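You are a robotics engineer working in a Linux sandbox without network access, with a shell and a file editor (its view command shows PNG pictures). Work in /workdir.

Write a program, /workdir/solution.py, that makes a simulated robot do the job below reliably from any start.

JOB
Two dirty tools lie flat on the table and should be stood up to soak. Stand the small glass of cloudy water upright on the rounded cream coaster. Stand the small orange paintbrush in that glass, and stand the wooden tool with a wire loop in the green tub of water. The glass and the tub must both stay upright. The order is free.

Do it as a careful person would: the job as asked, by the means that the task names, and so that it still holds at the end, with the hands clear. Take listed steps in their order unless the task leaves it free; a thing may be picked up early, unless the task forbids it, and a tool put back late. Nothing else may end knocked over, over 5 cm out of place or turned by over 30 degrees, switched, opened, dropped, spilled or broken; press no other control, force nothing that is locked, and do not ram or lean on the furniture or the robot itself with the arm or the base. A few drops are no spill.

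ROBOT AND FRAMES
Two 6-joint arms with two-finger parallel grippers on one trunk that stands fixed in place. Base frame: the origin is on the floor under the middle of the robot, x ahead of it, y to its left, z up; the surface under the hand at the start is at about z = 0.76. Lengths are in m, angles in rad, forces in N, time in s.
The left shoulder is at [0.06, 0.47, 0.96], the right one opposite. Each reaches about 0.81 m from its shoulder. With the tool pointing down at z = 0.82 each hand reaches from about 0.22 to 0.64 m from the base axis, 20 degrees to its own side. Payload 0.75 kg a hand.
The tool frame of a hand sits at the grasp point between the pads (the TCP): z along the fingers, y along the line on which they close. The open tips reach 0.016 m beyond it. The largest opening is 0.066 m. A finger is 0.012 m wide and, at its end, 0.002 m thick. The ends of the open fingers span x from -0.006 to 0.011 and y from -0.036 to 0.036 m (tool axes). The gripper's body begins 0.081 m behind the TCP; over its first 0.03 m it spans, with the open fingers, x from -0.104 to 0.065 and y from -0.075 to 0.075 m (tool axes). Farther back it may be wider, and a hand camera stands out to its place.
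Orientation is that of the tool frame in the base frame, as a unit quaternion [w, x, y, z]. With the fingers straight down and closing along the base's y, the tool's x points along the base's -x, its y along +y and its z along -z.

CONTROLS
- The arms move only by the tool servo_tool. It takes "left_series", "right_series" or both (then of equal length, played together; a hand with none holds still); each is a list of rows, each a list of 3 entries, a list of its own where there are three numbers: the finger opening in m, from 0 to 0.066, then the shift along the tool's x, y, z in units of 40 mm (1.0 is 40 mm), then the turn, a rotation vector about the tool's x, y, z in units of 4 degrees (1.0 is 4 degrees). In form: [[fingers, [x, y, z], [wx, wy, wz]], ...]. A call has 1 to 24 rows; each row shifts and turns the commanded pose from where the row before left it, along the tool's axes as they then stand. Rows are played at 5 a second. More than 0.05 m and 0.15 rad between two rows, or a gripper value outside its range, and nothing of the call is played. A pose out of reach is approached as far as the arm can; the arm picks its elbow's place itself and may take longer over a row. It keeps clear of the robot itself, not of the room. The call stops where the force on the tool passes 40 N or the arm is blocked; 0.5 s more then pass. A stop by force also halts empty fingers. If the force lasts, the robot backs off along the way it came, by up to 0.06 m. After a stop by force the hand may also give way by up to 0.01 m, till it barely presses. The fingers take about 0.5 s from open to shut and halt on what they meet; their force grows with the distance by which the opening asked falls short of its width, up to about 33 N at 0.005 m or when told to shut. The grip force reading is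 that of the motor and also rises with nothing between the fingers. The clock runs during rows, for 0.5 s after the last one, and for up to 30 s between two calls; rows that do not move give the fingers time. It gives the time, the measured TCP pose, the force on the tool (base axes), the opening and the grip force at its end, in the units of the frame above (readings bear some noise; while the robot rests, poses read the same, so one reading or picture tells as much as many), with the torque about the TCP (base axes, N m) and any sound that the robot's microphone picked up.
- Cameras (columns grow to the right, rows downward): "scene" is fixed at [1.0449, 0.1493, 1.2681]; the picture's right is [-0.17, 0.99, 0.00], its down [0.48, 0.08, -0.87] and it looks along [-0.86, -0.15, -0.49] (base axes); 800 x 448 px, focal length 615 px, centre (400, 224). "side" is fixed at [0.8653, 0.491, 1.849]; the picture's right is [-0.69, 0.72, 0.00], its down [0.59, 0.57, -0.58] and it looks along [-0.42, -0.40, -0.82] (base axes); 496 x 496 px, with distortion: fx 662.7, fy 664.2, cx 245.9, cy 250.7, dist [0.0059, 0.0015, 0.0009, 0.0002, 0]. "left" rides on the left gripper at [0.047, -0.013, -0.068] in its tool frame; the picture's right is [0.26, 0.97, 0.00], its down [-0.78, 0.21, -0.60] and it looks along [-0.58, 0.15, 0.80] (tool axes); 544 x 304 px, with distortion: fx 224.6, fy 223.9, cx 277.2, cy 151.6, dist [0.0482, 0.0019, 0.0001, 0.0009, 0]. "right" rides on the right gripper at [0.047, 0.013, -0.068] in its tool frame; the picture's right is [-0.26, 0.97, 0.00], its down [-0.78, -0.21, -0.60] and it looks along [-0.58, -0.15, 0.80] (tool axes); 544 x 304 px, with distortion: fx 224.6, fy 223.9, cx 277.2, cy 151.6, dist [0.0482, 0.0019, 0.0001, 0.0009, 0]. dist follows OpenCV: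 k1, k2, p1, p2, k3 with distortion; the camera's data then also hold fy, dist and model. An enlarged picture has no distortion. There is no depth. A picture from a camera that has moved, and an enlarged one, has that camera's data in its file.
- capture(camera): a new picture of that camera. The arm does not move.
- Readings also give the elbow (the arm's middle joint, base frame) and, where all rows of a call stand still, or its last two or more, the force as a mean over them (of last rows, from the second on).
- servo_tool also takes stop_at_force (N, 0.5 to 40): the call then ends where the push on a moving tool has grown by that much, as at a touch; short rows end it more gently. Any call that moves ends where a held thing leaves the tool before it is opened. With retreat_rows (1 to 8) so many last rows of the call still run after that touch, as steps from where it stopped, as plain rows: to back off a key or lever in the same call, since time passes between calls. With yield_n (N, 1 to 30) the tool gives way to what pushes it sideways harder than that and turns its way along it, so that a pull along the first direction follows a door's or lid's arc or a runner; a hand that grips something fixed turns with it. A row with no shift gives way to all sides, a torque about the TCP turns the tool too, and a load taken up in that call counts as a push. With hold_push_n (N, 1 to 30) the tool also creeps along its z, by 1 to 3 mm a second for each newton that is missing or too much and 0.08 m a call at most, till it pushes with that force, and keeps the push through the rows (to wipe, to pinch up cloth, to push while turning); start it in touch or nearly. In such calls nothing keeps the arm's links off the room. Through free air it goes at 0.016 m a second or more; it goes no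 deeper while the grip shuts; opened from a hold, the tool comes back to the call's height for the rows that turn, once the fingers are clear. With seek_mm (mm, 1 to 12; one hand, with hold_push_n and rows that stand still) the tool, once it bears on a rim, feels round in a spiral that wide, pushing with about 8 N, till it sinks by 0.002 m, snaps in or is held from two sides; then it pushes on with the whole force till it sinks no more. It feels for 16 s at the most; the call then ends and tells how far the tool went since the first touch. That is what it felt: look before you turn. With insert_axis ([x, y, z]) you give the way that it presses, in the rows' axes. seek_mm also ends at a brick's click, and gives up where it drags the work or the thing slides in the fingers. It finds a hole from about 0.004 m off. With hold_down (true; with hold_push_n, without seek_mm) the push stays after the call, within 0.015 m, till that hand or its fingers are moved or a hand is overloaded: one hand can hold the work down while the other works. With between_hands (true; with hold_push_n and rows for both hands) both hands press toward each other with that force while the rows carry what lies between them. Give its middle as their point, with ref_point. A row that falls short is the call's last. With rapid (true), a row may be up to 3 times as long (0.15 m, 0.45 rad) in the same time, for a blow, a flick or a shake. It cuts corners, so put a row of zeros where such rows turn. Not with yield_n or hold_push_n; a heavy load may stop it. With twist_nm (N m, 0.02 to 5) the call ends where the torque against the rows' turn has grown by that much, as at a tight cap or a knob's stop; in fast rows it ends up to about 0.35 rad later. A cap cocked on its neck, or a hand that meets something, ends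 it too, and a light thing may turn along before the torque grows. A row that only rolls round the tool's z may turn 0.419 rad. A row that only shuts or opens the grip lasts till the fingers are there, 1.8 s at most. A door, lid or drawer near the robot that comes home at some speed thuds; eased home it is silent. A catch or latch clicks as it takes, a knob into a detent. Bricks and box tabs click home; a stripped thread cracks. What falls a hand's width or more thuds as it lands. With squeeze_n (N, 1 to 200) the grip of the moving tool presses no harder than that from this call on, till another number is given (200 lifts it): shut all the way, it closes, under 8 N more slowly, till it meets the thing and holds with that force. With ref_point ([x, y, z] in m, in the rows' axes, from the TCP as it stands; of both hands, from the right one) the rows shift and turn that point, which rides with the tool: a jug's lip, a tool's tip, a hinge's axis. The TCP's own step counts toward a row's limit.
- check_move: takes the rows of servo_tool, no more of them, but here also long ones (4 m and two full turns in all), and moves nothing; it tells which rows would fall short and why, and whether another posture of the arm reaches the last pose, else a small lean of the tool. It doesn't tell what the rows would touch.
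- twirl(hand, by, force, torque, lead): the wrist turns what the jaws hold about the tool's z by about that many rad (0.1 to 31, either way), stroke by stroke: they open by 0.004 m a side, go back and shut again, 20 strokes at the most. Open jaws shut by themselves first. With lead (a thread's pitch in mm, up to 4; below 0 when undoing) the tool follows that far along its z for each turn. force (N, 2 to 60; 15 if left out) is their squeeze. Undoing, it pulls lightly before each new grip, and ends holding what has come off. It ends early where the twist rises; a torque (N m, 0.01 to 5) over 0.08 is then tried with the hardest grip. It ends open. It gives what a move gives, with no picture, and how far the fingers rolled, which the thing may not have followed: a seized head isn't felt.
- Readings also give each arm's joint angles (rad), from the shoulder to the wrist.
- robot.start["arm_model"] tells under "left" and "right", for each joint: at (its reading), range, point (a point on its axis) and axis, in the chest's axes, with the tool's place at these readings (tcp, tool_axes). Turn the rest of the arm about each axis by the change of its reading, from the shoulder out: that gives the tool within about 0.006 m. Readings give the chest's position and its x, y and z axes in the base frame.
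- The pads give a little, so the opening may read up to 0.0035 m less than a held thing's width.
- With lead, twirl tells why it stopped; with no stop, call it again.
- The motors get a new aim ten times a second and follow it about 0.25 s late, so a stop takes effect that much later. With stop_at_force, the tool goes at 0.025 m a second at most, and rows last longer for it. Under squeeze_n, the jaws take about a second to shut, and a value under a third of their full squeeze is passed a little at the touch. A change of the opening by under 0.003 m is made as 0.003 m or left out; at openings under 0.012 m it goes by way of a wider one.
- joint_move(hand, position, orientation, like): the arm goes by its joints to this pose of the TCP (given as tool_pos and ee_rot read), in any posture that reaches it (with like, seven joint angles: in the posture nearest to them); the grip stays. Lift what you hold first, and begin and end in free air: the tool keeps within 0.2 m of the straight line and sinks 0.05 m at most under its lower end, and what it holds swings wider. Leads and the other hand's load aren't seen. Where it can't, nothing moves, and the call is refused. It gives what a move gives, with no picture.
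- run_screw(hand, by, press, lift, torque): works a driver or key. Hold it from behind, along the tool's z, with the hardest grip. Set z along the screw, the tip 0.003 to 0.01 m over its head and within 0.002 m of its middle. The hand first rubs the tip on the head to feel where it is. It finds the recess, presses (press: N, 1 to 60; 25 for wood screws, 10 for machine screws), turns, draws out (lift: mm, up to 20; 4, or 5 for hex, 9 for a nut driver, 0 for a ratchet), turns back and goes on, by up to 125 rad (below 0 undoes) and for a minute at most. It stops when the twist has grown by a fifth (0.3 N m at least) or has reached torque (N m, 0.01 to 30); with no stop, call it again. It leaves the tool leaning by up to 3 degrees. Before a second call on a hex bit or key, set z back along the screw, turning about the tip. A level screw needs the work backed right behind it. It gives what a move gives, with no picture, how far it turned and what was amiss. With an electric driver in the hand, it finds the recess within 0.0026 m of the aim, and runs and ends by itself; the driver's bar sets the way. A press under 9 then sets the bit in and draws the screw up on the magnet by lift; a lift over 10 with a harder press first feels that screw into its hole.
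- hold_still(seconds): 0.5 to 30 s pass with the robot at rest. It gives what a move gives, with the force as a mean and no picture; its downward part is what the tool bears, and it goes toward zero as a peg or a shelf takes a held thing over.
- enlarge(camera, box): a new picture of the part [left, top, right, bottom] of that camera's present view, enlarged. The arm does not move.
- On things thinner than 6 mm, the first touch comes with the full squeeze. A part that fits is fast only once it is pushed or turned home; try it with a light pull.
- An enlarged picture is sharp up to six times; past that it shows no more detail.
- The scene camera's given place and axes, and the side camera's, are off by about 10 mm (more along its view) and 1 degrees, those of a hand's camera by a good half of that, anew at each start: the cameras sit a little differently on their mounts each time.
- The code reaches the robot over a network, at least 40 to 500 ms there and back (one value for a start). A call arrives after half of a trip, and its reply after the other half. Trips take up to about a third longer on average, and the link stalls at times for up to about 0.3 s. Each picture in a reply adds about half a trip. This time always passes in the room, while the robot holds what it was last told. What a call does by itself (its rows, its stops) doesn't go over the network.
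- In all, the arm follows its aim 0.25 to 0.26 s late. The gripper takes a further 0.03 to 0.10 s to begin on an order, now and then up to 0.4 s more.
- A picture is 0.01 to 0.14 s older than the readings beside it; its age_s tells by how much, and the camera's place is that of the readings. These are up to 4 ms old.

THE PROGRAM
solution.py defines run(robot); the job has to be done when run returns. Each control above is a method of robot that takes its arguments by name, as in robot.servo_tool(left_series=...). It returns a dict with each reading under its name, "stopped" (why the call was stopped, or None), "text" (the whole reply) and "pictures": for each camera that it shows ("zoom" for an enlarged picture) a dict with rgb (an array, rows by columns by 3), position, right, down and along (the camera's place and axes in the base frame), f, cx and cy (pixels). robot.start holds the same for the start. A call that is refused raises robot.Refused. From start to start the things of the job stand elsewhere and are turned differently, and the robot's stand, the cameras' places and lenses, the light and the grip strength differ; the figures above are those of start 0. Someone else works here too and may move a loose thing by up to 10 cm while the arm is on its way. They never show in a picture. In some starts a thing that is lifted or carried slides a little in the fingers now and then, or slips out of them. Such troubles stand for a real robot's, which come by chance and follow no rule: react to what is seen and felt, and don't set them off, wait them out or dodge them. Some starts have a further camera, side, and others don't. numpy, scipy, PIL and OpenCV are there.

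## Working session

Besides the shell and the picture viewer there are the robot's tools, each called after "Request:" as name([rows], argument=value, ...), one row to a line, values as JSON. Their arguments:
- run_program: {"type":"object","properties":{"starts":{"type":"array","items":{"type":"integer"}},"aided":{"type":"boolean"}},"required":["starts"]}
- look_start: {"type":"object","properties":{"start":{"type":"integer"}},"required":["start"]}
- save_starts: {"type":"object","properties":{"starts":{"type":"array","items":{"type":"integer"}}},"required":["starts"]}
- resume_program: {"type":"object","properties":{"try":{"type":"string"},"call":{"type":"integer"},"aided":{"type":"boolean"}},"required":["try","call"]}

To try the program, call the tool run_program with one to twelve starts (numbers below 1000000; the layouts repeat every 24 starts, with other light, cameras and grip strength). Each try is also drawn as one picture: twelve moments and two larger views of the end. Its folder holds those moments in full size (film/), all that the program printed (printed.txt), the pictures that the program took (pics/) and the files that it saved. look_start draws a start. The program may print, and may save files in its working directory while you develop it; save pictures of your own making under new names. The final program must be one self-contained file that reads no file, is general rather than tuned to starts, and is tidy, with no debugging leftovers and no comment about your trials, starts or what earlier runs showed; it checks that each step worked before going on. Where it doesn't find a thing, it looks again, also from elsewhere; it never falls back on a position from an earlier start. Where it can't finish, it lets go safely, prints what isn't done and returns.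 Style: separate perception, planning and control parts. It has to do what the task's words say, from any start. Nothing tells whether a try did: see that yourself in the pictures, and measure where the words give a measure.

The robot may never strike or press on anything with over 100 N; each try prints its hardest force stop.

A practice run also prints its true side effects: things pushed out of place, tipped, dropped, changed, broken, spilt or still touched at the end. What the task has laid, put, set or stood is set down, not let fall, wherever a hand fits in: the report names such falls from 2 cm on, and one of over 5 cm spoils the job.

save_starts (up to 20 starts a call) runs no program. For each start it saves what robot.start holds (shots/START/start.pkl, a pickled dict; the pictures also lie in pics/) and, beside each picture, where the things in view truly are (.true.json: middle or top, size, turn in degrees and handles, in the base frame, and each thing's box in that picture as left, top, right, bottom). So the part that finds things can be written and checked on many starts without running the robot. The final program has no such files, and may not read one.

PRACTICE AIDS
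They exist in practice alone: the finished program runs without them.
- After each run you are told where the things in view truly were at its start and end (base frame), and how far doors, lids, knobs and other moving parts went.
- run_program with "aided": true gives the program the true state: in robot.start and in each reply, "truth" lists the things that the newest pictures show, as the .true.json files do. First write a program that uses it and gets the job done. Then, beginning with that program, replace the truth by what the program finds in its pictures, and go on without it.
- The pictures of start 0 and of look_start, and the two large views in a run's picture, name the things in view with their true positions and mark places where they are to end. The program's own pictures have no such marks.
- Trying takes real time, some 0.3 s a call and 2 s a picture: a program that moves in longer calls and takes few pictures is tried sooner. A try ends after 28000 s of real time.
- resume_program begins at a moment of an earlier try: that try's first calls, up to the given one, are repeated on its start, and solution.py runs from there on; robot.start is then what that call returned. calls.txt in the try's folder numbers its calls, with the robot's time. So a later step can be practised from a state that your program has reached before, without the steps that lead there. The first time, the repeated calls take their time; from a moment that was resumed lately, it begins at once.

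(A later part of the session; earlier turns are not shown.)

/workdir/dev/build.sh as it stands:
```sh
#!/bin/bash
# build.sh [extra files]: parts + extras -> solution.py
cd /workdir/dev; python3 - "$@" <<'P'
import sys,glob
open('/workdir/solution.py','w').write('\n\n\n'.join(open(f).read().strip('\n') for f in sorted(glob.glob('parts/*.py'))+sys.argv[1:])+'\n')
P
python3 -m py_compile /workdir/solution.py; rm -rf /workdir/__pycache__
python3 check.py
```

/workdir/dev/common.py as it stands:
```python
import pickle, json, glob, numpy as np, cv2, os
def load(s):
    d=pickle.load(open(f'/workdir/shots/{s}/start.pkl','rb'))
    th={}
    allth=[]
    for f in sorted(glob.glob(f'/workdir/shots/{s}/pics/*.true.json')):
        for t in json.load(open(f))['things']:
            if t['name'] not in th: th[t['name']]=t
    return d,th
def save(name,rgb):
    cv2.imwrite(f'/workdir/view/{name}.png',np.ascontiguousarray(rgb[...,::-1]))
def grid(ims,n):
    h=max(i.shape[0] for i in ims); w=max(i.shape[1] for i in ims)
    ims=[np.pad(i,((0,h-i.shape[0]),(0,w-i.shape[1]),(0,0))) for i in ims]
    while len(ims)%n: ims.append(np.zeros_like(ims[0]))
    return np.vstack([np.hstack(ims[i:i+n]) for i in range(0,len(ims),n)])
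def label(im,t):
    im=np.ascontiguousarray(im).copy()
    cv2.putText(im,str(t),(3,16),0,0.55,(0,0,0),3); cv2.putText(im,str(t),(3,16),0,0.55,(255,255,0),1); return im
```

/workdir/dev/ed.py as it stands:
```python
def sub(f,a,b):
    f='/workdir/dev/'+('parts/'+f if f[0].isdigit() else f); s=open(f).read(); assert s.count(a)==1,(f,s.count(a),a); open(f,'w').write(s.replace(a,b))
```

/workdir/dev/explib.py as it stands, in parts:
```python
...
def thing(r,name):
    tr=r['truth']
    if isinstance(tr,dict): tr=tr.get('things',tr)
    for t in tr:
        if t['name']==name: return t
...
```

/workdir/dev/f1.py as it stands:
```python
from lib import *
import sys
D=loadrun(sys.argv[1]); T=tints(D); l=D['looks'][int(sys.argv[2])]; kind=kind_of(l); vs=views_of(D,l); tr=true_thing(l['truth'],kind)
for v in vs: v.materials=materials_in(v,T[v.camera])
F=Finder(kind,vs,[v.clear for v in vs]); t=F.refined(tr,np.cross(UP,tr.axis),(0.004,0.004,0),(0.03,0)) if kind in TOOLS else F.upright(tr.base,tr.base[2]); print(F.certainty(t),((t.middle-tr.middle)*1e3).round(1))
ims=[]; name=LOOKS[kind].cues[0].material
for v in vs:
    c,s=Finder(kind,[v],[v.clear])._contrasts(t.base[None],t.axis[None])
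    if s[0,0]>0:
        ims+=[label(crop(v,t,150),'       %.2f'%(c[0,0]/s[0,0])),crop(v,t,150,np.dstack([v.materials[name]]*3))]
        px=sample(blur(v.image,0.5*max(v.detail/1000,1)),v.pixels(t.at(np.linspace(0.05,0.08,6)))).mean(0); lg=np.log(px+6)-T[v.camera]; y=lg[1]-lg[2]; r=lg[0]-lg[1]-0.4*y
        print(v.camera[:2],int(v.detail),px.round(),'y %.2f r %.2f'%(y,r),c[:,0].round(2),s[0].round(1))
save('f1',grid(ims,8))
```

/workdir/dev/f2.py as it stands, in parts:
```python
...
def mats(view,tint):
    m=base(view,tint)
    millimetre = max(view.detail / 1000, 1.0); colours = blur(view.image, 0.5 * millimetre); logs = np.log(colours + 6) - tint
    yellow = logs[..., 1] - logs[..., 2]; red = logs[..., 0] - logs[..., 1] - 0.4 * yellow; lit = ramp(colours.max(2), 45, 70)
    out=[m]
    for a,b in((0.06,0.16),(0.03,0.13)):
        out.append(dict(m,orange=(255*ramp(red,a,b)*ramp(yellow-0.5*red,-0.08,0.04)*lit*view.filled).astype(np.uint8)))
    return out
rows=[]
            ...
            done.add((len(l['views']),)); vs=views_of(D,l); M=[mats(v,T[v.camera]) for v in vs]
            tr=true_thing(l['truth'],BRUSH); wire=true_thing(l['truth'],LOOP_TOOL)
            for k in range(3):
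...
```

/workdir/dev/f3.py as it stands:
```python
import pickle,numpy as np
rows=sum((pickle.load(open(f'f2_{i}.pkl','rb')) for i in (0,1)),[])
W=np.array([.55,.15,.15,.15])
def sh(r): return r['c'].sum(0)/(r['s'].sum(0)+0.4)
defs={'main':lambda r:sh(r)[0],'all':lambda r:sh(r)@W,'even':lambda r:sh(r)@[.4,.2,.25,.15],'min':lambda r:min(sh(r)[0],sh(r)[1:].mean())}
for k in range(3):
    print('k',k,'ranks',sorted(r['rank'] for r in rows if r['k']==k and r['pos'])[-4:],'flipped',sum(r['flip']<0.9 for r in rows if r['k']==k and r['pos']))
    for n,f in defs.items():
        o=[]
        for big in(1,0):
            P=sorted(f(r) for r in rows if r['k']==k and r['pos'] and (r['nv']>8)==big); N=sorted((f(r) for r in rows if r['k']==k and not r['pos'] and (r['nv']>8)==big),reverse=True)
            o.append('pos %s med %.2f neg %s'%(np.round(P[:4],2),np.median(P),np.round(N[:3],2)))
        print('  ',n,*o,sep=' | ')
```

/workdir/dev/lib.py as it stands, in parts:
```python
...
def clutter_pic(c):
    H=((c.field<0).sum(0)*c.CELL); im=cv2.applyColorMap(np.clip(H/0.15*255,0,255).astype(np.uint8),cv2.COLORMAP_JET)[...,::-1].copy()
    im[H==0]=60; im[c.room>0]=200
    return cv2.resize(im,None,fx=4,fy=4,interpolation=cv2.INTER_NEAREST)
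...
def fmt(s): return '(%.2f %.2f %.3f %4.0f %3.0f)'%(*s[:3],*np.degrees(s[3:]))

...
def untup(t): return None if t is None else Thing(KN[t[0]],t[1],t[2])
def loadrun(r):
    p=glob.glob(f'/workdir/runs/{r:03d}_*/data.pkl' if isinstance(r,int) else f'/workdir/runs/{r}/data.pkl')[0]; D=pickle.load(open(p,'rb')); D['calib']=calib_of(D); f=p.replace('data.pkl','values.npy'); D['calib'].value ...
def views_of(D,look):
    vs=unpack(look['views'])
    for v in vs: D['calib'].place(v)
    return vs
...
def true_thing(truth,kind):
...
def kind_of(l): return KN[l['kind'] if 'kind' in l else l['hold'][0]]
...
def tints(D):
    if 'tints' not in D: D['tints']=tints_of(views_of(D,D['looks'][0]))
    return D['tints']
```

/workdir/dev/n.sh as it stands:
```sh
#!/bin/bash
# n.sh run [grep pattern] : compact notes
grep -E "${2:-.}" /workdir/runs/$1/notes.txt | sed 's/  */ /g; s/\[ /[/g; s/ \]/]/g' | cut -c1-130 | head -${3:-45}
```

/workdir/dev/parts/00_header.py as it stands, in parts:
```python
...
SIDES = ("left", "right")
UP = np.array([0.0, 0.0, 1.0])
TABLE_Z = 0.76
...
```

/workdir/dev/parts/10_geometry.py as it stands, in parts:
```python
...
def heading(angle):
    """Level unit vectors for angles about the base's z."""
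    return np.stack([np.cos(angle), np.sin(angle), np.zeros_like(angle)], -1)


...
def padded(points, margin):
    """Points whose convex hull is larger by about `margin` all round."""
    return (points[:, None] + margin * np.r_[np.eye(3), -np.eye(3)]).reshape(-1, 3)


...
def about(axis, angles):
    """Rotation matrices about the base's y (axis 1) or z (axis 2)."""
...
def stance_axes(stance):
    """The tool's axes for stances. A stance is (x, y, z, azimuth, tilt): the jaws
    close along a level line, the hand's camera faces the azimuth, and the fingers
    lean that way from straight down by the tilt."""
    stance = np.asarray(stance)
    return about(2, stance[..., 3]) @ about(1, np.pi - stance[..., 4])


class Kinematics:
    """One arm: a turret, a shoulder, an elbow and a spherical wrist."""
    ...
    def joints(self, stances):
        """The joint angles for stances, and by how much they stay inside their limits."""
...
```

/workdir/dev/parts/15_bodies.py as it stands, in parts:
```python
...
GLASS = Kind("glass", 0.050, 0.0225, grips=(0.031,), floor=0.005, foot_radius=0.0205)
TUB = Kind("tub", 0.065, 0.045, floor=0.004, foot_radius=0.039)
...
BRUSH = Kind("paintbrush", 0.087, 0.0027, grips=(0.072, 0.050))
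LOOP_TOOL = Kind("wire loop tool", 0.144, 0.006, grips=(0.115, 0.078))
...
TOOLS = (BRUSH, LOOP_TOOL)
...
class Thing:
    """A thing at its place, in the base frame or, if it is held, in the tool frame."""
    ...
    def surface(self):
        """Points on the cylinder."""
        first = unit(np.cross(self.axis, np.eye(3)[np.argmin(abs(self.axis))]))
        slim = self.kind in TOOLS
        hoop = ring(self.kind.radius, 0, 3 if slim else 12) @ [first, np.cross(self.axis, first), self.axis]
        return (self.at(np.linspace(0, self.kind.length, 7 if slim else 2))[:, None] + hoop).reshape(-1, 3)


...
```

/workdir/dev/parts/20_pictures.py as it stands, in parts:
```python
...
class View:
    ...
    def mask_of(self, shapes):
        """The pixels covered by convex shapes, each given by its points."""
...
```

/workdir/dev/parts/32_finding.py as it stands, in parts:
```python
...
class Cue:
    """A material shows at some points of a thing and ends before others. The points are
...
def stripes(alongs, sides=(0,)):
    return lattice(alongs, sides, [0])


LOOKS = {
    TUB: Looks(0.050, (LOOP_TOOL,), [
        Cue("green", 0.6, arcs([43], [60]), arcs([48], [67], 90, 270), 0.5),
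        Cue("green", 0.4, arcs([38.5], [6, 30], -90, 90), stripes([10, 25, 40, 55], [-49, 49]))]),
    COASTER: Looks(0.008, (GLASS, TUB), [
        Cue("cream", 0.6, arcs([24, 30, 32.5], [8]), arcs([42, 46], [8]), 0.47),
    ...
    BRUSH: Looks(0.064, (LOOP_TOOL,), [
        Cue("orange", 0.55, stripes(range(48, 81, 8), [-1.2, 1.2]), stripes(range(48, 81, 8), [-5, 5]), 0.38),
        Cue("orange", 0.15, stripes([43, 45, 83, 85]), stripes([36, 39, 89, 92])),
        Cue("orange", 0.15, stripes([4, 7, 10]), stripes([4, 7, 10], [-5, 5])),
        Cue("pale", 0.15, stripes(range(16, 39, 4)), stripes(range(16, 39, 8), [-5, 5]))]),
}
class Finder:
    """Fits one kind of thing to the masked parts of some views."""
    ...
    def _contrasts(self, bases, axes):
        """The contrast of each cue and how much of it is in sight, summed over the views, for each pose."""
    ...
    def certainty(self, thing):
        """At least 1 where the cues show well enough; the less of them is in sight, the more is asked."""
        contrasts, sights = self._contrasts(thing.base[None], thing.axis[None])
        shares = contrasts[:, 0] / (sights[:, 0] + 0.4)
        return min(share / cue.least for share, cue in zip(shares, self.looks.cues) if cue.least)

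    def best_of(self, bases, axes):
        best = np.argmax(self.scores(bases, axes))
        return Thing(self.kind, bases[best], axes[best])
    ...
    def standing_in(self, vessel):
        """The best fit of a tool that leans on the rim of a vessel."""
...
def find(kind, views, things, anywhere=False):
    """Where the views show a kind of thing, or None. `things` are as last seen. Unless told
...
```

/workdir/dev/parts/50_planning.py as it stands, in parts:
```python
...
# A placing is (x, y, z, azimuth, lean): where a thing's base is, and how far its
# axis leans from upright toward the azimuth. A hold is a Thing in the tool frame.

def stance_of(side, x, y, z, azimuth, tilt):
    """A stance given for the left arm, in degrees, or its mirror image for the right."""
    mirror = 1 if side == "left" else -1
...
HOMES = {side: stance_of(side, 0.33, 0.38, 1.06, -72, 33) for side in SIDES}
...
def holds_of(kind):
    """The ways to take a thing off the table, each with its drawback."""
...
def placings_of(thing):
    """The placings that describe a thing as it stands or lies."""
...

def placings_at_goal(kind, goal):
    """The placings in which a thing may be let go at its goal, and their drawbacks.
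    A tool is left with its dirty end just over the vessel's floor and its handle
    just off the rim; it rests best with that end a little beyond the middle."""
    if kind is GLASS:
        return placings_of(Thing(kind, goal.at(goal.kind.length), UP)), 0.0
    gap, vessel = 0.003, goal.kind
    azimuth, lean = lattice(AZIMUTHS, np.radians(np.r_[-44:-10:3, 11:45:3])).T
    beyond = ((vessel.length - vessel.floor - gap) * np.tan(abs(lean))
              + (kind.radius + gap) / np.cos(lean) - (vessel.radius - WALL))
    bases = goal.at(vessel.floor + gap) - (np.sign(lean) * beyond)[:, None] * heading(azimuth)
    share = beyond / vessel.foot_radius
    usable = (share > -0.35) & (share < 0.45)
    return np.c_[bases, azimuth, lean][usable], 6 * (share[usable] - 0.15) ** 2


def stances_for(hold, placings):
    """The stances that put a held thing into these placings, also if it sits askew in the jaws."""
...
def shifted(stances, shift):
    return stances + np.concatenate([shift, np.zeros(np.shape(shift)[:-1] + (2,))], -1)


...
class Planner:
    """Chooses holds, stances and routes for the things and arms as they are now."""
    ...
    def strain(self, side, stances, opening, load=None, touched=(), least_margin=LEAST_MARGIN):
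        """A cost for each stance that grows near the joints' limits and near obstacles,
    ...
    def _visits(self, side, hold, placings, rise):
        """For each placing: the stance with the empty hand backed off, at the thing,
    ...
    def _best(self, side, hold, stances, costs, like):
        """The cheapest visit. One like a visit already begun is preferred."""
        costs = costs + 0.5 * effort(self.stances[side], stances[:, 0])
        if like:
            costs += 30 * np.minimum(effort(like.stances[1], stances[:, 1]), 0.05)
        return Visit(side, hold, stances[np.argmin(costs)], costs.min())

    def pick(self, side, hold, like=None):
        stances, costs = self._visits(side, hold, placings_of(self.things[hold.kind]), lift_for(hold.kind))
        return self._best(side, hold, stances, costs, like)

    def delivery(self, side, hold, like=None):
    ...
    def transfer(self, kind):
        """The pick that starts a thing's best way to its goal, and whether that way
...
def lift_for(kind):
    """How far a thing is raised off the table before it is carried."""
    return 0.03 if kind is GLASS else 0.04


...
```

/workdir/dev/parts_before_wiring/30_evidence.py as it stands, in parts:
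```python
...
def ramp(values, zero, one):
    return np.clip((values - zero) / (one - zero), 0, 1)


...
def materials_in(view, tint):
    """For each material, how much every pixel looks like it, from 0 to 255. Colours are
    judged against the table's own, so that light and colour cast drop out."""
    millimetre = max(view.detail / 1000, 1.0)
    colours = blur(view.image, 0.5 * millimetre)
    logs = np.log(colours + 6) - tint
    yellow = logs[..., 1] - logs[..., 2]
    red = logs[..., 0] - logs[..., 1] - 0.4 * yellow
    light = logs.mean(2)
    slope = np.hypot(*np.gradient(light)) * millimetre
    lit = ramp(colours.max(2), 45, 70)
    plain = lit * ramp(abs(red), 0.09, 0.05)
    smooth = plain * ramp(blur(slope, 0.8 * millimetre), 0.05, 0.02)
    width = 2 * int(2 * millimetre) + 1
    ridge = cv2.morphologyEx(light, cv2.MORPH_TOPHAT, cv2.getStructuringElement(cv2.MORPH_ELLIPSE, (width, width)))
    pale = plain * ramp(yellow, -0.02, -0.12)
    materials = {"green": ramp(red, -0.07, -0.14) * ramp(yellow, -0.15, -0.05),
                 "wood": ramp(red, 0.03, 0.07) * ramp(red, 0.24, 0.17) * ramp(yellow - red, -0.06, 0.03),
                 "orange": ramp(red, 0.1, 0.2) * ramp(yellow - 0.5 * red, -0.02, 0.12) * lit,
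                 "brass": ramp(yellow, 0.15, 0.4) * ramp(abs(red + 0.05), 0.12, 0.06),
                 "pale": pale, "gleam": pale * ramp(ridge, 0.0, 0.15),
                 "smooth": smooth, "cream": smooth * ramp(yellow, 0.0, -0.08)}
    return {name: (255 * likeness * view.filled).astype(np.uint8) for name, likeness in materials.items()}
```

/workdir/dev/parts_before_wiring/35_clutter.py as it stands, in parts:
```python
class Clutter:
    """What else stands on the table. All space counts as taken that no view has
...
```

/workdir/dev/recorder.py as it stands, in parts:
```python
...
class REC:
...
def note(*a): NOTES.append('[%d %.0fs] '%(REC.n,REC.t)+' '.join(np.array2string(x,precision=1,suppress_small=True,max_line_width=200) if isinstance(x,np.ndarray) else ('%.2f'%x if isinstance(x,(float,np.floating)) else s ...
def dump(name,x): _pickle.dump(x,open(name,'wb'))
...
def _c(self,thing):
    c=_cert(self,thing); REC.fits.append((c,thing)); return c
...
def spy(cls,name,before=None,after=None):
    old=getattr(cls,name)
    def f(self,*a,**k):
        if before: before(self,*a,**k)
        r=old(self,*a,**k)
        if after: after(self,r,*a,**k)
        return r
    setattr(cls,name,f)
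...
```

```bash
cd /workdir/dev; export OMP_NUM_THREADS=1 OPENBLAS_NUM_THREADS=1; sed -i 's/np.linspace(0.05,0.08,6)/np.linspace(0.55,0.9,6)*kind.length/' f1.py; python3 f1.py 018_start134 3
```

```text
1.014015404937128 [3.4 2.5 0. ]
sc 1656 [209. 156.  91.] y 0.21 r 0.06 [0.64 0.82 0.74] [1.]
si 1653 [254. 254. 209.] y -0.01 r -0.06 [0.02 0.11 0.91] [1.]
le 1115 [237. 181. 119.] y 0.14 r 0.08 [0.6  0.35 0.  ] [0.7]
le 1186 [167. 130.  83.] y 0.16 r 0.05 [0.48 0.57 0.72] [1.]
le 1082 [258. 213. 146.] y 0.10 r 0.02 [0.26 0.44 0.94] [1.]
le 1058 [199. 151.  95.] y 0.18 r 0.07 [0.32 0.5  0.74] [0.5]
ri 1102 [202. 167. 114.] y 0.14 r 0.05 [0.53 0.48 0.86] [1.]
ri 1227 [245. 227. 171.] y 0.06 r -0.02 [0.16 0.24 0.  ] [0.9]
ri 1355 [187. 149.  98.] y 0.17 r 0.08 [0.73 0.62 0.98] [1.]
ri 1139 [239. 203. 148.] y 0.08 r 0.05 [0.6  0.8  0.77] [1.]
```

View /workdir/view/f1.png

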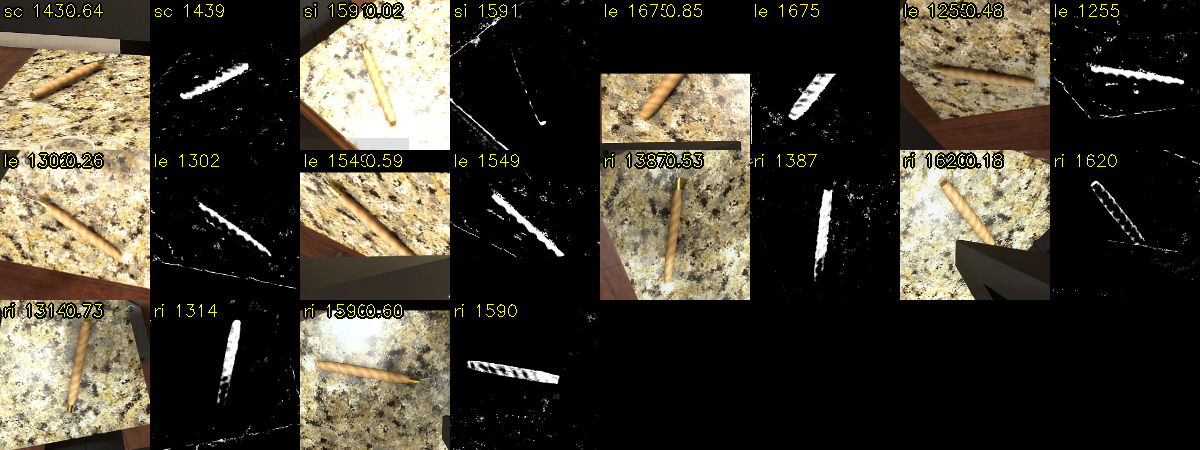

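```bash
cd /workdir/dev; export OMP_NUM_THREADS=1 OPENBLAS_NUM_THREADS=1; python3 - <<'E'
s=open('f2.py').read()
a=s.index("    for a,b in((0.06"); b=s.index("    return out")
s=s[:a]+'''    out.append(dict(m,wood=(255*ramp(red,0.01,0.05)*ramp(red,0.24,0.17)*ramp(yellow-red,-0.06,0.03)*view.filled).astype(np.uint8)))
    r2=red+0.06*ramp(colours[...,0],215,255)
    out.append(dict(m,wood=(255*ramp(r2,0.03,0.07)*ramp(red,0.24,0.17)*ramp(yellow-red,-0.06,0.03)*view.filled).astype(np.uint8)))
'''+s[b:]
s=s.replace('BRUSH','XX').replace('LOOP_TOOL','BRUSH').replace('XX','LOOP_TOOL').replace('0.064','0.088').replace('0.766','0.769').replace("f2_{","f4_{").replace('<0.03]','<0.05]')
open('f4.py','w').write(s)
s=open('f3.py').read().replace('f2_','f4_').replace('[.55,.15,.15,.15]','[.7,.15,.2]').replace('[.4,.2,.25,.15]','[.5,.2,.3]')
open('f5.py','w').write(s)
E
(python3 f4.py 0 & python3 f4.py 1; wait); python3 f5.py
```

```text
k 0 ranks [1, 1, 5, 99] flipped 1
   | main | pos [0.46 0.53 0.55 0.67] med 0.83 neg [0.34 0.34 0.22] | pos [0.25 0.47 0.63 0.73] med 0.73 neg [0.34 0.33 0.33]
   | all | pos [0.57 0.61 0.61 0.75] med 0.84 neg [0.32 0.31 0.22] | pos [0.2  0.54 0.66 0.74] med 0.74 neg [0.28 0.26 0.25]
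   | even | pos [0.58 0.6  0.61 0.7 ] med 0.79 neg [0.29 0.26 0.22] | pos [0.16 0.54 0.63 0.69] med 0.69 neg [0.23 0.22 0.22]
   | min | pos [0.46 0.53 0.55 0.61] med 0.73 neg [0.27 0.24 0.19] | pos [0.09 0.47 0.61 0.66] med 0.66 neg [0.21 0.16 0.16]
k 1 ranks [99, 99, 99, 99] flipped 1
   | main | pos [0.52 0.58 0.6  0.61] med 0.80 neg [0.23 0.21 0.21] | pos [0.24 0.56 0.57 0.69] med 0.69 neg [0.44 0.43 0.42]
   | all | pos [0.62 0.65 0.67 0.69] med 0.83 neg [0.22 0.22 0.21] | pos [0.22 0.61 0.62 0.72] med 0.72 neg [0.36 0.35 0.35]
   | even | pos [0.63 0.64 0.66 0.68] med 0.77 neg [0.22 0.22 0.21] | pos [0.19 0.59 0.6  0.67] med 0.67 neg [0.29 0.28 0.28]
   | min | pos [0.52 0.58 0.59 0.6 ] med 0.72 neg [0.21 0.21 0.2 ] | pos [0.15 0.56 0.57 0.65] med 0.65 neg [0.25 0.25 0.21]
k 2 ranks [1, 1, 5, 99] flipped 1
   | main | pos [0.58 0.63 0.65 0.72] med 0.86 neg [0.34 0.34 0.22] | pos [0.25 0.6  0.61 0.67] med 0.67 neg [0.34 0.33 0.33]
   | all | pos [0.66 0.69 0.71 0.77] med 0.87 neg [0.32 0.31 0.22] | pos [0.2  0.64 0.65 0.7 ] med 0.70 neg [0.28 0.26 0.25]
   | even | pos [0.66 0.67 0.69 0.72] med 0.80 neg [0.29 0.26 0.22] | pos [0.16 0.61 0.63 0.67] med 0.67 neg [0.25 0.24 0.23]
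   | min | pos [0.58 0.63 0.63 0.64] med 0.74 neg [0.27 0.24 0.19] | pos [0.09 0.6  0.61 0.67] med 0.67 neg [0.2  0.17 0.17]
```

```bash
cd /workdir/dev; export OMP_NUM_THREADS=1 OPENBLAS_NUM_THREADS=1; cat p1.py; sed -n 95,158p parts/10_geometry.py; cat parts/35_clutter.py
```

```text
from lib import *
import time,sys
HOME=np.array([0.33,0.38,1.06,np.radians(-72),np.radians(33)]); H={'left':HOME,'right':HOME*[1,-1,1,-1,1]}
for s in map(int,sys.argv[1:]):
    d,th=load(s)
    if not all(n in th for n in NAMES): print(s,'missing'); continue
    K={h:Kinematics(d['arm_model'][h],d['chest position']) for h in SIDES}; T=true_things(th); c=fake_clutter(th); out=[]; t0=time.time()
    for kind in (GLASS,LOOP_TOOL,BRUSH):
        for leg in range(3):
            P=Planner(K,c,T,dict(H)); v,rel=P.transfer(kind)
            if v is None: out.append(kind.name[:5]+' NONE'); break
            r0=P.route(v.side,v.stances[0],0.066)
            P=Planner(K,c,T,{**H,v.side:v.stances[2]}); w=P.set_down(v.side,v.hold) if rel else P.delivery(v.side,v.hold)
            r1=P.route(v.side,w.stances[0],2*kind.radius,v.hold)
            T[kind]=v.hold.carried(stance_pose(w.stances[1]))
            r2=Planner(K,c,T,{**H,v.side:w.stances[2]}).route(v.side,H[v.side],opening_for(kind))
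            dl=np.degrees(np.arctan2(-v.hold.axis[0],-v.hold.axis[2])); 
            out.append('%s %s%s %.1f t%.0f>%.0f%s%s'%(kind.name[:5],v.side[0],'~' if rel else '',v.cost,np.degrees(v.stances[1,4]),np.degrees(w.stances[1,4]),'' if kind is GLASS or rel else ' l%.0f'%(dl-np.degrees(w.stances[1,4])),''.join(' NOROUTE%d'%i for i,r in enumerate((r0,r1,r2)) if r is None))+' m%.2f'%min(K[v.side].joints(v.stances)[1].min(),K[v.side].joints(w.stances)[1].min())+(' z%.0f'%(1e3*(r1[:,2].max()-max(v.stances[2,2],w.stances[0,2]))) if r1 is not None else ''))
            if not rel: break
    print(s,' | '.join(out),'%.0fs'%(time.time()-t0),flush=True)
    stance = np.asarray(stance)
    return about(2, stance[..., 3]) @ about(1, np.pi - stance[..., 4])


class Kinematics:
    """One arm: a turret, a shoulder, an elbow and a spherical wrist."""

    REAL_JOINTS = [0, 1, 3, 4, 5, 6]

    def __init__(self, model, chest):
        points, angles = np.array(model["point"]), model["at"]
        self.sense = np.sign(model["axis"][0][2])
        self.shoulder = points[1] + np.round(chest, 3)
        upper = points[3] - points[1]
        self.upper = np.linalg.norm(upper)
        self.crook = np.arctan2(np.hypot(*upper[:2]), upper[2]) - angles[1]
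        self.fore = np.linalg.norm(points[5] - points[3])
        self.hand = np.linalg.norm(model["tcp"] - points[5])
        self.limits = np.array(model["range"])[self.REAL_JOINTS]
        # One posture throughout: the elbow bent and up, the wrist never straight or flipped.
        self.limits[2, 0], self.limits[3], self.limits[4, 0] = self.crook + 0.28, (-1.9, 1.9), 0.2

    def chain(self, joints):
        """The elbow, the wrist and the tool's axes for joint angles."""
        turret, lift, bend, roll, pitch, twist = np.moveaxis(np.asarray(joints), -1, 0)
        plane = about(2, self.sense * turret)
        elbow = self.shoulder + self.upper * (plane @ about(1, lift + self.crook))[..., 2]
        forearm = plane @ about(1, lift + bend)
        axes = forearm @ about(2, self.sense * roll) @ about(1, pitch) @ about(2, self.sense * twist)
        return elbow, elbow + self.fore * forearm[..., 2], axes

    def pose(self, joints):
        _, wrist, axes = self.chain(joints)
        return rigid(axes, wrist + self.hand * axes[:, 2])

    def joints(self, stances):
        """The joint angles for stances, and by how much they stay inside their limits."""
        stances = np.asarray(stances, float)
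        axes = stance_axes(stances)
        x, y, z = np.moveaxis(stances[..., :3] - self.hand * axes[..., 2] - self.shoulder, -1, 0)
        cosine = (x * x + y * y + z * z - self.upper ** 2 - self.fore ** 2) / (2 * self.upper * self.fore)
        bend = np.arccos(np.clip(cosine, -1, 1))
        lift = (np.arctan2(np.hypot(x, y), z)
                - np.arctan2(self.fore * np.sin(bend), self.upper + self.fore * np.cos(bend)))
        turret = np.arctan2(y, x)
        rest = np.swapaxes(about(2, turret) @ about(1, lift + bend), -1, -2) @ axes
        joints = np.stack([self.sense * turret, lift - self.crook, bend + self.crook,
                           self.sense * np.arctan2(rest[..., 1, 2], rest[..., 0, 2]),
                           np.arccos(np.clip(rest[..., 2, 2], -1, 1)),
                           self.sense * np.arctan2(rest[..., 2, 1], -rest[..., 2, 0])], -1)
        return joints, np.minimum(joints - self.limits[:, 0], self.limits[:, 1] - joints).min(-1)

    def bearing(self, points):
        """The azimuth of points as seen from the shoulder."""
        offset = np.asarray(points)[..., :2] - self.shoulder[:2]
        return np.arctan2(offset[..., 1], offset[..., 0])

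    def unwound(self, stances):
        """Stances with their azimuth within half a turn of the arm's own direction,
        so that going evenly from one to another never overwinds the wrist."""
        stances = np.array(stances, float)
        bearing = self.bearing(stances)
        stances[..., 3] = bearing + wrap(stances[..., 3] - bearing)
        return stances
class Clutter:
    """What else stands on the table. All space counts as taken that no view has
    looked through onto the table's speckle."""

    CELL, TALLEST = 0.008, 0.15
    SLAB_FRONT, SLAB_TOP = 0.17, 0.83

    def __init__(self, views, things):
        fine = Sheet.level(AREA_LOW, AREA_HIGH, TABLE_Z, 0.001)
        self.sheet = Sheet.level(AREA_LOW, AREA_HIGH, TABLE_Z, self.CELL)
        cells = self.sheet.grid()
        levels = np.arange(0, 0.3, self.CELL)
        patterns = [view.speckle(fine)[0] for view in views]
        total = sum(patterns)
        free = np.zeros((len(levels),) + cells.shape[:2], bool)
        for view, pattern in zip(views, patterns):
            bare = self._bare(pattern, total - pattern)
            eye = view.pose[:3, 3]
            for layer, level in zip(free, levels[levels < self.TALLEST]):
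                beyond = eye + (cells - eye) * (eye[2] - TABLE_Z) / (eye[2] - TABLE_Z - level)
                layer |= cv2.remap(bare, fine.pixels(beyond).astype(np.float32), None, cv2.INTER_NEAREST) > 0
        top = np.zeros(cells.shape[:2], np.uint8)
        outline = cv2.boxPoints(cv2.minAreaRect(np.argwhere(ndimage.binary_opening(free[0], iterations=2))[:, ::-1]))
        cv2.fillConvexPoly(top, np.round(outline).astype(np.int32), 1)
        covered = (top > 0) & ~free[0]
        for thing in things:
            covered &= thing.distance(cells) > 0.02
        covered = ndimage.binary_opening(covered, np.ones((3, 3)))
        taken = np.logical_and.accumulate(~free, 0) & covered & (levels < self.TALLEST)[:, None, None]
        self.field = (ndimage.distance_transform_edt(~taken) - 0.5) * self.CELL
        self.room = ndimage.distance_transform_edt(np.pad((top > 0) & ~covered, 1))[1:-1, 1:-1] * self.CELL

    @staticmethod
    def _bare(pattern, others):
        power = blur(pattern * pattern, 4)
        agreement = blur(pattern * others, 4) / np.sqrt(power * blur(others * others, 4) + 1e-9)
        alike = agreement > 0.6
        typical = np.percentile(power[alike], 60) if alike.any() else 0
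        return ndimage.binary_erosion(alike & (power > 0.15 * typical), np.ones((11, 11))).astype(np.uint8)

    def distance(self, points):
        """From points to the clutter or to the slab that the arms stand on."""
        cols, rows = np.moveaxis(self.sheet.pixels(points), -1, 0)
        height = (points[..., 2] - TABLE_Z) / self.CELL
        clutter = ndimage.map_coordinates(self.field, [height, rows, cols], order=1, mode="nearest")
        return np.minimum(clutter, box_distance(points[..., 0] - self.SLAB_FRONT, points[..., 2] - self.SLAB_TOP))

    def room_at(self, points):
        """How far points lie inside the bare part of the table top."""
        return ndimage.map_coordinates(self.room, np.moveaxis(self.sheet.pixels(points), -1, 0)[::-1], order=1)
```

```bash
cd /workdir/dev; export OMP_NUM_THREADS=1 OPENBLAS_NUM_THREADS=1; python3 - <<'E'
import pickle
rows=sum((pickle.load(open(f'f4_{i}.pkl','rb')) for i in (0,1)),[])
print([(r['run'],r['i'],r['nv'],r['rank'],r['s'][:,0].round(1)) for r in rows if r['pos'] and r['k']==2 and r['rank']>3])
from ed import sub
sub('30_evidence.py','''    materials = {"green": ramp(red, -0.07, -0.14) * ramp(yellow, -0.15, -0.05),
                 "wood": ramp(red, 0.03, 0.07) * ramp(red, 0.24, 0.17) * ramp(yellow - red, -0.06, 0.03),
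                 "orange": ramp(red, 0.1, 0.2) * ramp(yellow - 0.5 * red, -0.02, 0.12) * lit,
''','''    # Glare cuts the red channel off first.
    warm = red + 0.06 * ramp(colours[..., 0], 215, 255)
    materials = {"green": ramp(red, -0.07, -0.14) * ramp(yellow, -0.15, -0.05),
                 "wood": ramp(warm, 0.03, 0.07) * ramp(red, 0.24, 0.17) * ramp(yellow - red, -0.06, 0.03),
                 "orange": ramp(warm, 0.06, 0.16) * ramp(yellow - 0.5 * red, -0.08, 0.04) * lit,
''')
sub('32_finding.py','''        Cue("orange", 0.55, stripes(range(48, 81, 8), [-1.2, 1.2]), stripes(range(48, 81, 8), [-5, 5]), 0.38),
        Cue("orange", 0.15, stripes([43, 45, 83, 85]), stripes([36, 39, 89, 92])),
        Cue("orange", 0.15, stripes([4, 7, 10]), stripes([4, 7, 10], [-5, 5])),
''','''        Cue("orange", 0.45, stripes(range(48, 81, 8), [-1.2, 1.2]), stripes(range(48, 81, 8), [-5, 5]), 0.38),
        Cue("orange", 0.2, stripes([43, 45, 83, 85]), stripes([36, 39, 89, 92])),
        Cue("orange", 0.2, stripes([4, 7, 10]), stripes([4, 7, 10], [-5, 5])),
''')
sub('32_finding.py','''        """At least 1 where the cues show well enough; the less of them is in sight, the more is asked."""
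        contrasts, sights = self._contrasts(thing.base[None], thing.axis[None])
        shares = contrasts[:, 0] / (sights[:, 0] + 0.4)
''','''        """At least 1 where the cues show well enough; the less of them is in sight, the more is asked.
        A lying tool is judged as a whole, one that stands in water by its handle."""
        contrasts, sights = self._contrasts(thing.base[None], thing.axis[None])
        shares = contrasts[:, 0] / (sights[:, 0] + 0.4)
        if not thing.is_standing:
            return [cue.weight for cue in self.looks.cues] @ shares / 0.42
''')
E
cat > g1.py <<'E'
# re-run tool finds on all recorded looks; positives, and negatives with the true tool covered
from lib import *
import sys
rows=[]; _c=Finder.certainty
for p in sorted(glob.glob('/workdir/runs/%s_*/data.pkl'%sys.argv[2]))[int(sys.argv[1])::2]:
    D=loadrun(p.split('/')[-2]); L=D['looks']; T=tints(D); seen=set()
    for i,l in enumerate(L):
        if l['what']!='find': continue
        kind=kind_of(l); things={t.kind:t for t in map(untup,l['things'])}
        if kind in(GLASS,TUB) and not l['anywhere'] and len(l['views'])>2:
            tool=BRUSH if kind is GLASS else LOOP_TOOL; tr=true_thing(l['truth'],tool); key=(kind,tuple(np.round(l['views'][1]['pose'][:3,3],1)))
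            if tr.base[2]>0.769 or tr.is_standing or key in seen or not l['found']: continue
            seen.add(key); vs=views_of(D,l)
            for v in vs: v.materials=materials_in(v,T[v.camera])
            cov=[padded(things[c].surface(),0.001) for c in LOOKS[tool].covers if c in things]
            F=Finder(tool,vs,[v.clear&~v.mask_of(cov) for v in vs]); f=F.standing_in(untup(l['found']))
            rows.append((tool.name[:5],'empty vessel',F.certainty(f),D['name'],i,0,0))
        if kind in TOOLS:
            vs=views_of(D,l); tr=true_thing(l['truth'],kind)
            for v in vs: v.materials=materials_in(v,T[v.camera])
            log=[]; Finder.certainty=lambda s,t:(log.append((_c(s,t),t)),log[-1][0])[1]
            f=find(kind,vs,things,l['anywhere']); Finder.certainty=_c
            what=('standing' if tr.is_standing else 'lying')+(' wide' if l['anywhere'] else '')
            if f: rows.append((kind.name[:5],what,[c for c,t in log if t is f][0],D['name'],i,np.linalg.norm(f.middle-tr.middle)*1e3,np.degrees(np.arccos(min(f.axis@tr.axis,1)))))
            elif l['found'] or l['anywhere']: rows.append((kind.name[:5],what+' MISSED',max(c for c,t in log),D['name'],i,0,0))
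            if l['anywhere'] and (len(vs),kind) not in seen and not tr.is_standing:
                seen.add((len(vs),kind))
                for v in vs: v.clear=v.clear&~v.mask_of([padded(tr.surface(),0.012)])
                log=[]; Finder.certainty=lambda s,t:(log.append((_c(s,t),t)),-1)[1]
                find(kind,vs,things,True); Finder.certainty=_c
                rows.append((kind.name[:5],'empty table',max(c for c,t in log),D['name'],i,0,0))
pickle.dump(rows,open(f'g1_{sys.argv[1]}.pkl','wb'))
E
cat > g2.py <<'E'
import pickle,numpy as np
rows=sum((pickle.load(open(f'g1_{i}.pkl','rb')) for i in (0,1)),[])
for k in sorted({r[:2] for r in rows}):
    R=sorted((r for r in rows if r[:2]==k),key=lambda r:r[2],reverse='empty' in k[1]); w=max(R,key=lambda r:r[5]); a=max(R,key=lambda r:r[6])
    print(*k,len(R),'med %.2f'%R[len(R)//2][2],['%.2f %s/%d'%(r[2],r[3][1:].replace('_start',':'),r[4]) for r in R[:3]],'' if not w[5] else 'worst %.0fmm %s/%d, %.0fdeg %s/%d'%(w[5],w[3],w[4],a[6],a[3],a[4]))
E
time (python3 g1.py 0 '01[3-8]' & python3 g1.py 1 '01[3-8]'; wait); python3 g2.py
```

```text
[('015_start18', 33, 4, 99, array([1., 1., 1., 1.])), ('016_start129', 11, 11, 5, array([1. , 0. , 0. , 1. , 0. , 0. , 0. , 0.4, 0. , 0.2, 0. ]))]
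paint empty table 37 med 0.54 ['0.76 16:121/4', '0.66 18:129/4', '0.63 16:128/4'] 
paint empty vessel 56 med 0.03 ['0.54 14:9/5', '0.35 16:121/5', '0.23 16:123/12'] 
paint lying 140 med 1.78 ['1.06 18:131/17', '1.10 18:131/18', '1.11 15:18/27'] worst 39mm 015_start18/27, 180deg 015_start18/27
paint lying wide 43 med 1.95 ['1.11 18:134/34', '1.20 18:134/24', '1.21 18:134/40'] worst 9mm 016_start129/4, 3deg 018_start134/34
paint standing 65 med 2.06 ['1.42 15:18/61', '1.67 18:15/33', '1.67 18:125/47'] worst 8mm 018_start132/38, 8deg 018_start131/57
wire  empty table 32 med 0.36 ['0.65 18:15/3', '0.64 16:129/71', '0.52 16:129/3'] 
wire  empty vessel 33 med 0.05 ['0.16 14:10/9', '0.12 14:9/9', '0.11 16:120/10'] 
wire  lying 182 med 1.95 ['1.54 18:131/36', '1.55 18:131/37', '1.58 15:18/13'] worst 12mm 016_start129/16, 3deg 016_start127/43
wire  lying wide 34 med 2.08 ['1.58 18:134/8', '1.58 18:134/3', '1.71 18:134/13'] worst 10mm 015_start17/3, 3deg 016_start121/3
wire  standing 47 med 1.72 ['1.25 18:134/38', '1.42 16:129/82', '1.46 14:14/34'] worst 15mm 015_start16/25, 6deg 018_start130/25
wire  standing wide 1 med 1.33 ['1.33 18:134/39'] worst 11mm 018_start134/39, 3deg 018_start134/39
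real	6m8.569s
user	11m54.055s
sys	0m3.143s
```

```bash
cd /workdir/dev; export OMP_NUM_THREADS=1 OPENBLAS_NUM_THREADS=1; ./n.sh 015_start18 ' L(2[5-8]|3[2-4]) |MOVED' ; python3 f1.py 015_start18 27; cp ../view/f1.png ../view/f1a.png; python3 f1.py 018_start131 17; python3 -c "
import cv2,numpy as np
cv2.imwrite('/workdir/view/f1.png',np.vstack([cv2.imread('/workdir/view/f1a.png'),cv2.imread('/workdir/view/f1.png')]))"
```

```text
[201 275s] MOVED wire loop tool [-15. -4. -12.] since 200
[223 289s] L25 near wire nv 4 cert 1.63 shift [-12.1 -4. -9.] err [4.4 -2.8 5.1] 1.80
[227 289s] L26 near paint nv 4 cert 0.89 shift [-0.1 -0.9 0.] err [-1.2 -3.1 0.] 0.44
[229 312s] MOVED small paintbrush [-30. -51. 0.] since 228
[230 313s] MOVED small paintbrush [-10. -16. 0.] since 229
[234 313s] L27 near paint nv 4 cert 0.00 NONE
[242 326s] L28 near tub nv 4 cert 1.72 shift [0.1 -0. 0.] err [0.8 -2.3 0.] 0.00
[258 326s] L32 near paint nv 4 cert 0.00 NONE
[274 326s] L33 wide paint nv 4 cert 1.72 shift [-37.9 -64.4 0.] err [1. -0.4 0.] 0.46
[281 356s] L34 near paint nv 4 cert 1.89 shift [-0.6 -1.6 0.] err [0.4 -2.1 0.] 0.70
[446 558s] MOVED small paintbrush [-4. 0. -7.] since 445
1.4408092845939928 [-0.3 -2.3  0. ]
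sc 5377 [121.  52.  14.] y 0.75 r 0.35 [0.98 1.   0.   0.43] [1.]
ri 3251 [124.  55.   8.] y 1.25 r 0.17 [0.98 0.75 0.   0.  ] [1.]
le 3634 [155.  88.  43.] y 0.35 r 0.26 [0.28 1.   0.   0.48] [1.]
si 3916 [187.  85.  20.] y 0.97 r 0.24 [0.93 0.75 0.   0.75] [1.]
1.054306313533534 [1.9 2.8 0. ]
sc 5148 [194.  96.  37.] y 0.57 r 0.33 [0.98 0.97 0.98 0.88] [1.]
ri 4048 [233. 117.  38.] y 0.78 r 0.26 [1.   0.99 0.   0.16] [1.]
le 3349 [183. 154. 111.] y 0.05 r 0.05 [-0.46 -0.01 -0.18  0.  ] [1.]
```

View /workdir/view/f1.png

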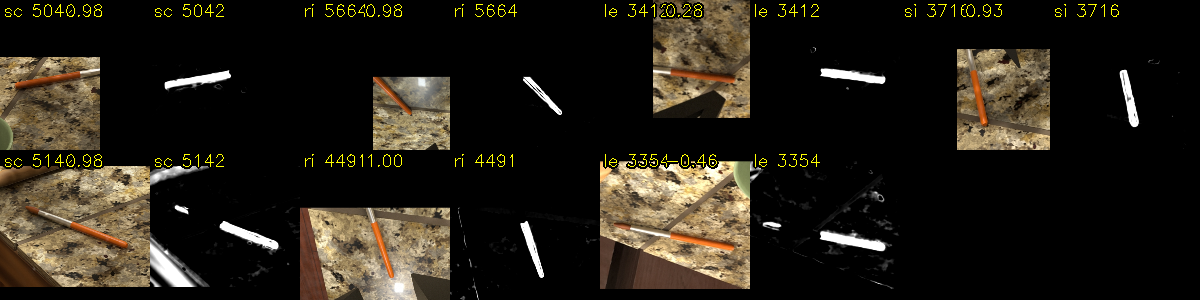

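```bash
cd /workdir/dev; export OMP_NUM_THREADS=1 OPENBLAS_NUM_THREADS=1; cat > r1.py <<'E'
from lib import *
import sys
D=loadrun(sys.argv[1]); L=D['looks']; T={t.kind:t for t in map(untup,L[-1]['things'])}
c=Clutter(views_of(D,L[0]),[untup(l['found']) for l in L[:5]]); K=D['calib'].kinematics
P=Planner(K,c,T,dict(HOMES)); k=K['left']; print(k.upper,k.fore,k.hand,k.limits.round(2).tolist())
for hold,dr in holds_of(BRUSH):
    for side in SIDES:
        st,cost=P._visits(side,hold,placings_of(T[BRUSH]),0.04); m=K[side].joints(st)[1].min(1)
        for s,cc,mm in zip(st,cost,m):
            if mm>-0.1: print(side,fmt(s[1]),'m %.2f cost %.1f'%(mm,cc),[float(P.strain(side,s[j:j+1],0.03,None,[BRUSH])[0].round(1)) for j in range(3)])
print(P.transfer(BRUSH))
save('cl',clutter_pic(c))
E
python3 r1.py 018_start133 | head -40
```

```text
0.3058598535277227 0.3000303651299315 0.19972115561452172 [[-3.05, 3.05], [-1.82, 1.22], [0.48, 3.11], [-1.9, 1.9], [0.2, 2.2], [-3.05, 3.05]]
left (0.52 -0.08 0.775  -54  40) m 0.01 cost inf [0.1, inf, 1.1]
left (0.52 -0.08 0.774  -54  48) m -0.01 cost inf [inf, 2.0, 0.5]
left (0.53 -0.10 0.774  -54  48) m -0.03 cost inf [1.3, inf, 1.4]
(None, False)
```

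```bash
cd /workdir/dev; export OMP_NUM_THREADS=1 OPENBLAS_NUM_THREADS=1; python3 - <<'E'
from ed import sub
sub('50_planning.py','''def placings_at_goal(kind, goal):''','''def placings_for_pick(thing, hold):
    """The placings in which a thing may be taken, and their drawbacks. To gain reach,
    a lying tool may be pinched askew; it swings into line as the jaws shut."""
    if thing.kind is GLASS:
        return placings_of(thing), 0.0
    grip, skews = -hold.base[0] / hold.axis[0], np.array([0, 0.3, -0.3, 0.6, -0.6])
    axes = about(2, skews) @ thing.axis
    placings = [placings_of(Thing(thing.kind, thing.at(grip) - grip * axis, axis)) for axis in axes]
    return np.concatenate(placings), np.repeat(2.5 * abs(skews), 2)


def placings_at_goal(kind, goal):''')
sub('50_planning.py','''        stances, costs = self._visits(side, hold, placings_of(self.things[hold.kind]), lift_for(hold.kind))
        return self._best(side, hold, stances, costs, like)
''','''        placings, drawbacks = placings_for_pick(self.things[hold.kind], hold)
        stances, costs = self._visits(side, hold, placings, lift_for(hold.kind))
        return self._best(side, hold, stances, costs + drawbacks, like)
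''')
sub('50_planning.py','''lean from upright toward the azimuth. A hold is a Thing in the tool frame.

def stance_of''' if 0 else '''A hold is a Thing in the tool frame.

def stance_of''','''A hold is a Thing in the tool frame.


def stance_of''')
E
cat > r2.py <<'E'
from lib import *
d,th=load(13); K={h:Kinematics(d['arm_model'][h],d['chest position']) for h in SIDES}
for kind in (BRUSH,LOOP_TOOL):
    H=list(holds_of(kind)); print(kind.name)
    for x in np.arange(0.5,0.71,0.04):
        row=[]
        for y in np.arange(-0.2,0.11,0.05):
            best=[]
            for ax in heading(np.radians(np.arange(0,360,30))):
                t=Thing(kind,np.r_[x,y,TABLE_Z+kind.radius]-ax*kind.length/2,ax); m=[]
                for hold,_ in H:
                    at=stances_for(hold,placings_for_pick(t,hold)[0]); st=np.stack([shifted(at,-0.06*stance_axes(at)[...,2]),at,shifted(at,0.04*UP)],1)
                    m.append(np.max([K[s].joints(st)[1].min(1) for s in SIDES],0))
                m=np.array(m); best.append((m[:,:2].max(),m.max()))
            b=np.array(best); row.append('%2d/%2d'%tuple((b>0.04).sum(0)))
        print('%.2f'%x,*row)
E
python3 r2.py; python3 r1.py 018_start133 | tail -1 | cut -c1-600; for s in 0 1 2 3 4 5 6 7 8 9 10 11 12 13 14 15 16 17 18 19 20 21 22 23; do python3 - <<E
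from common import *
d,th=load($s); print(*[np.round(th[n]['centre'][:2],2) for n in('small paintbrush','wire loop tool') if n in th],end=' ')
E
done
```

```text
paintbrush
0.50 12/12 12/12 12/12 12/12 12/12 12/12 12/12
0.54 12/12 12/12 11/12 12/12 12/12 12/12 11/12
0.58 12/12 10/12  8/12  9/12  9/12  9/12  8/12
0.62 10/12  8/12  6/10  5/10  4/ 9  5/10  6/10
0.66  7/12  6/10  6/10  2/ 5  2/ 4  2/ 5  6/10
0.70  6/10  4/ 9  1/ 3  0/ 0  0/ 0  0/ 0  1/ 3
wire loop tool
0.50 12/12 12/12 12/12 12/12 12/12 12/12 12/12
0.54 12/12 12/12 11/12 12/12 12/12 12/12 11/12
0.58 12/12 10/12 10/12  9/12  9/12  9/12 10/12
0.62 10/12  8/12  6/10  7/11  4/ 7  7/11  6/10
0.66  7/12  6/10  5/10  2/ 4  2/ 4  2/ 4  5/10
0.70  5/10  4/ 9  3/ 3  0/ 2  0/ 0  0/ 2  3/ 3
       [ 0.52331077, -0.08915668,  0.81675837,  2.80666285, -0.27925268]]), cost=np.float64(3.1012174101122087)), False)
[ 0.46 -0.11] [ 0.34 -0.2 ] [ 0.45 -0.12] [ 0.31 -0.05] [ 0.47 -0.05] [ 0.32 -0.14] [0.39 0.01] [ 0.3  -0.04] [ 0.4  -0.16] [ 0.3  -0.12] [ 0.49 -0.05] [ 0.25 -0.14] [ 0.42 -0.17] [ 0.3  -0.01] [ 0.43 -0.17] [ 0.25 -0.09] [ 0.45 -0.07] [ 0.3  -0.16] [ 0.5  -0.27] [ 0.32 -0.31] [ 0.38 -0.09] [ 0.23 -0.11] [ 0.52 -0.15] [ 0.45 -0.11] [ 0.46 -0.04] [ 0.31 -0.04] [ 0.48 -0.18] [ 0.37 -0.04] [ 0.53 -0.12] [ 0.29 -0.07] [ 0.59 -0.13] [ 0.45 -0.15] [ 0.43 -0.  ] [0.23 0.  ] [ 0.52 -0.13] [ 0.51 -0.26] [0.52 0.02] [ 0.28 -0.04] [ 0.5  -0.11] [ 0.37 -0.13] [ 0.53 -0.07] [ 0.4  -0.11] [ 0.44 -0.06] [ 0.34 -0.17] [ 0.46 -0.05] [ 0.34 -0.12] [ 0.59 -0.16] [ 0.33 -0.16] 
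```

```bash
cd /workdir/dev; export OMP_NUM_THREADS=1 OPENBLAS_NUM_THREADS=1; python3 - <<'E'
from ed import sub
sub('50_planning.py','np.array([0, 0.3, -0.3, 0.6, -0.6])','np.linspace(-0.9, 0.9, 7)')
E
sed -i 's/m\[:,:2\].max()/m[:,6:8].max()/' r2.py; python3 r2.py | head -7; cat > force_skew.py <<'E'
_pfp=placings_for_pick
def placings_for_pick(thing,hold):
    p,d=_pfp(thing,hold)
    if thing.kind is GLASS: return p,d
    want=0.6 if int(REC.job.rig.robot.start['left_tool_pos'][0]*1e4)%2 else 0.9
    REC.want=want
    return p,4*abs(d/2.5-want)
spy(Job,'take',after=lambda s,r,v:note('skew wanted',getattr(REC,'want',0),'hold axis',s.hold.axis*100))
E
./build.sh recorder.py force_skew.py
```

```text
paintbrush
0.50 12/12 12/12 12/12 12/12 12/12 12/12 12/12
0.54 12/12 12/12 11/12 12/12 12/12 12/12 11/12
0.58 12/12 10/12  8/12  9/12  9/12  9/12  8/12
0.62 10/12  8/12  6/12  5/12  4/ 9  5/12  6/12
0.66  7/12  6/12  6/10  2/ 7  2/ 4  2/ 7  6/10
0.70  6/12  4/10  1/ 5  0/ 0  0/ 0  0/ 0  1/ 5
unused: ['_time']
```

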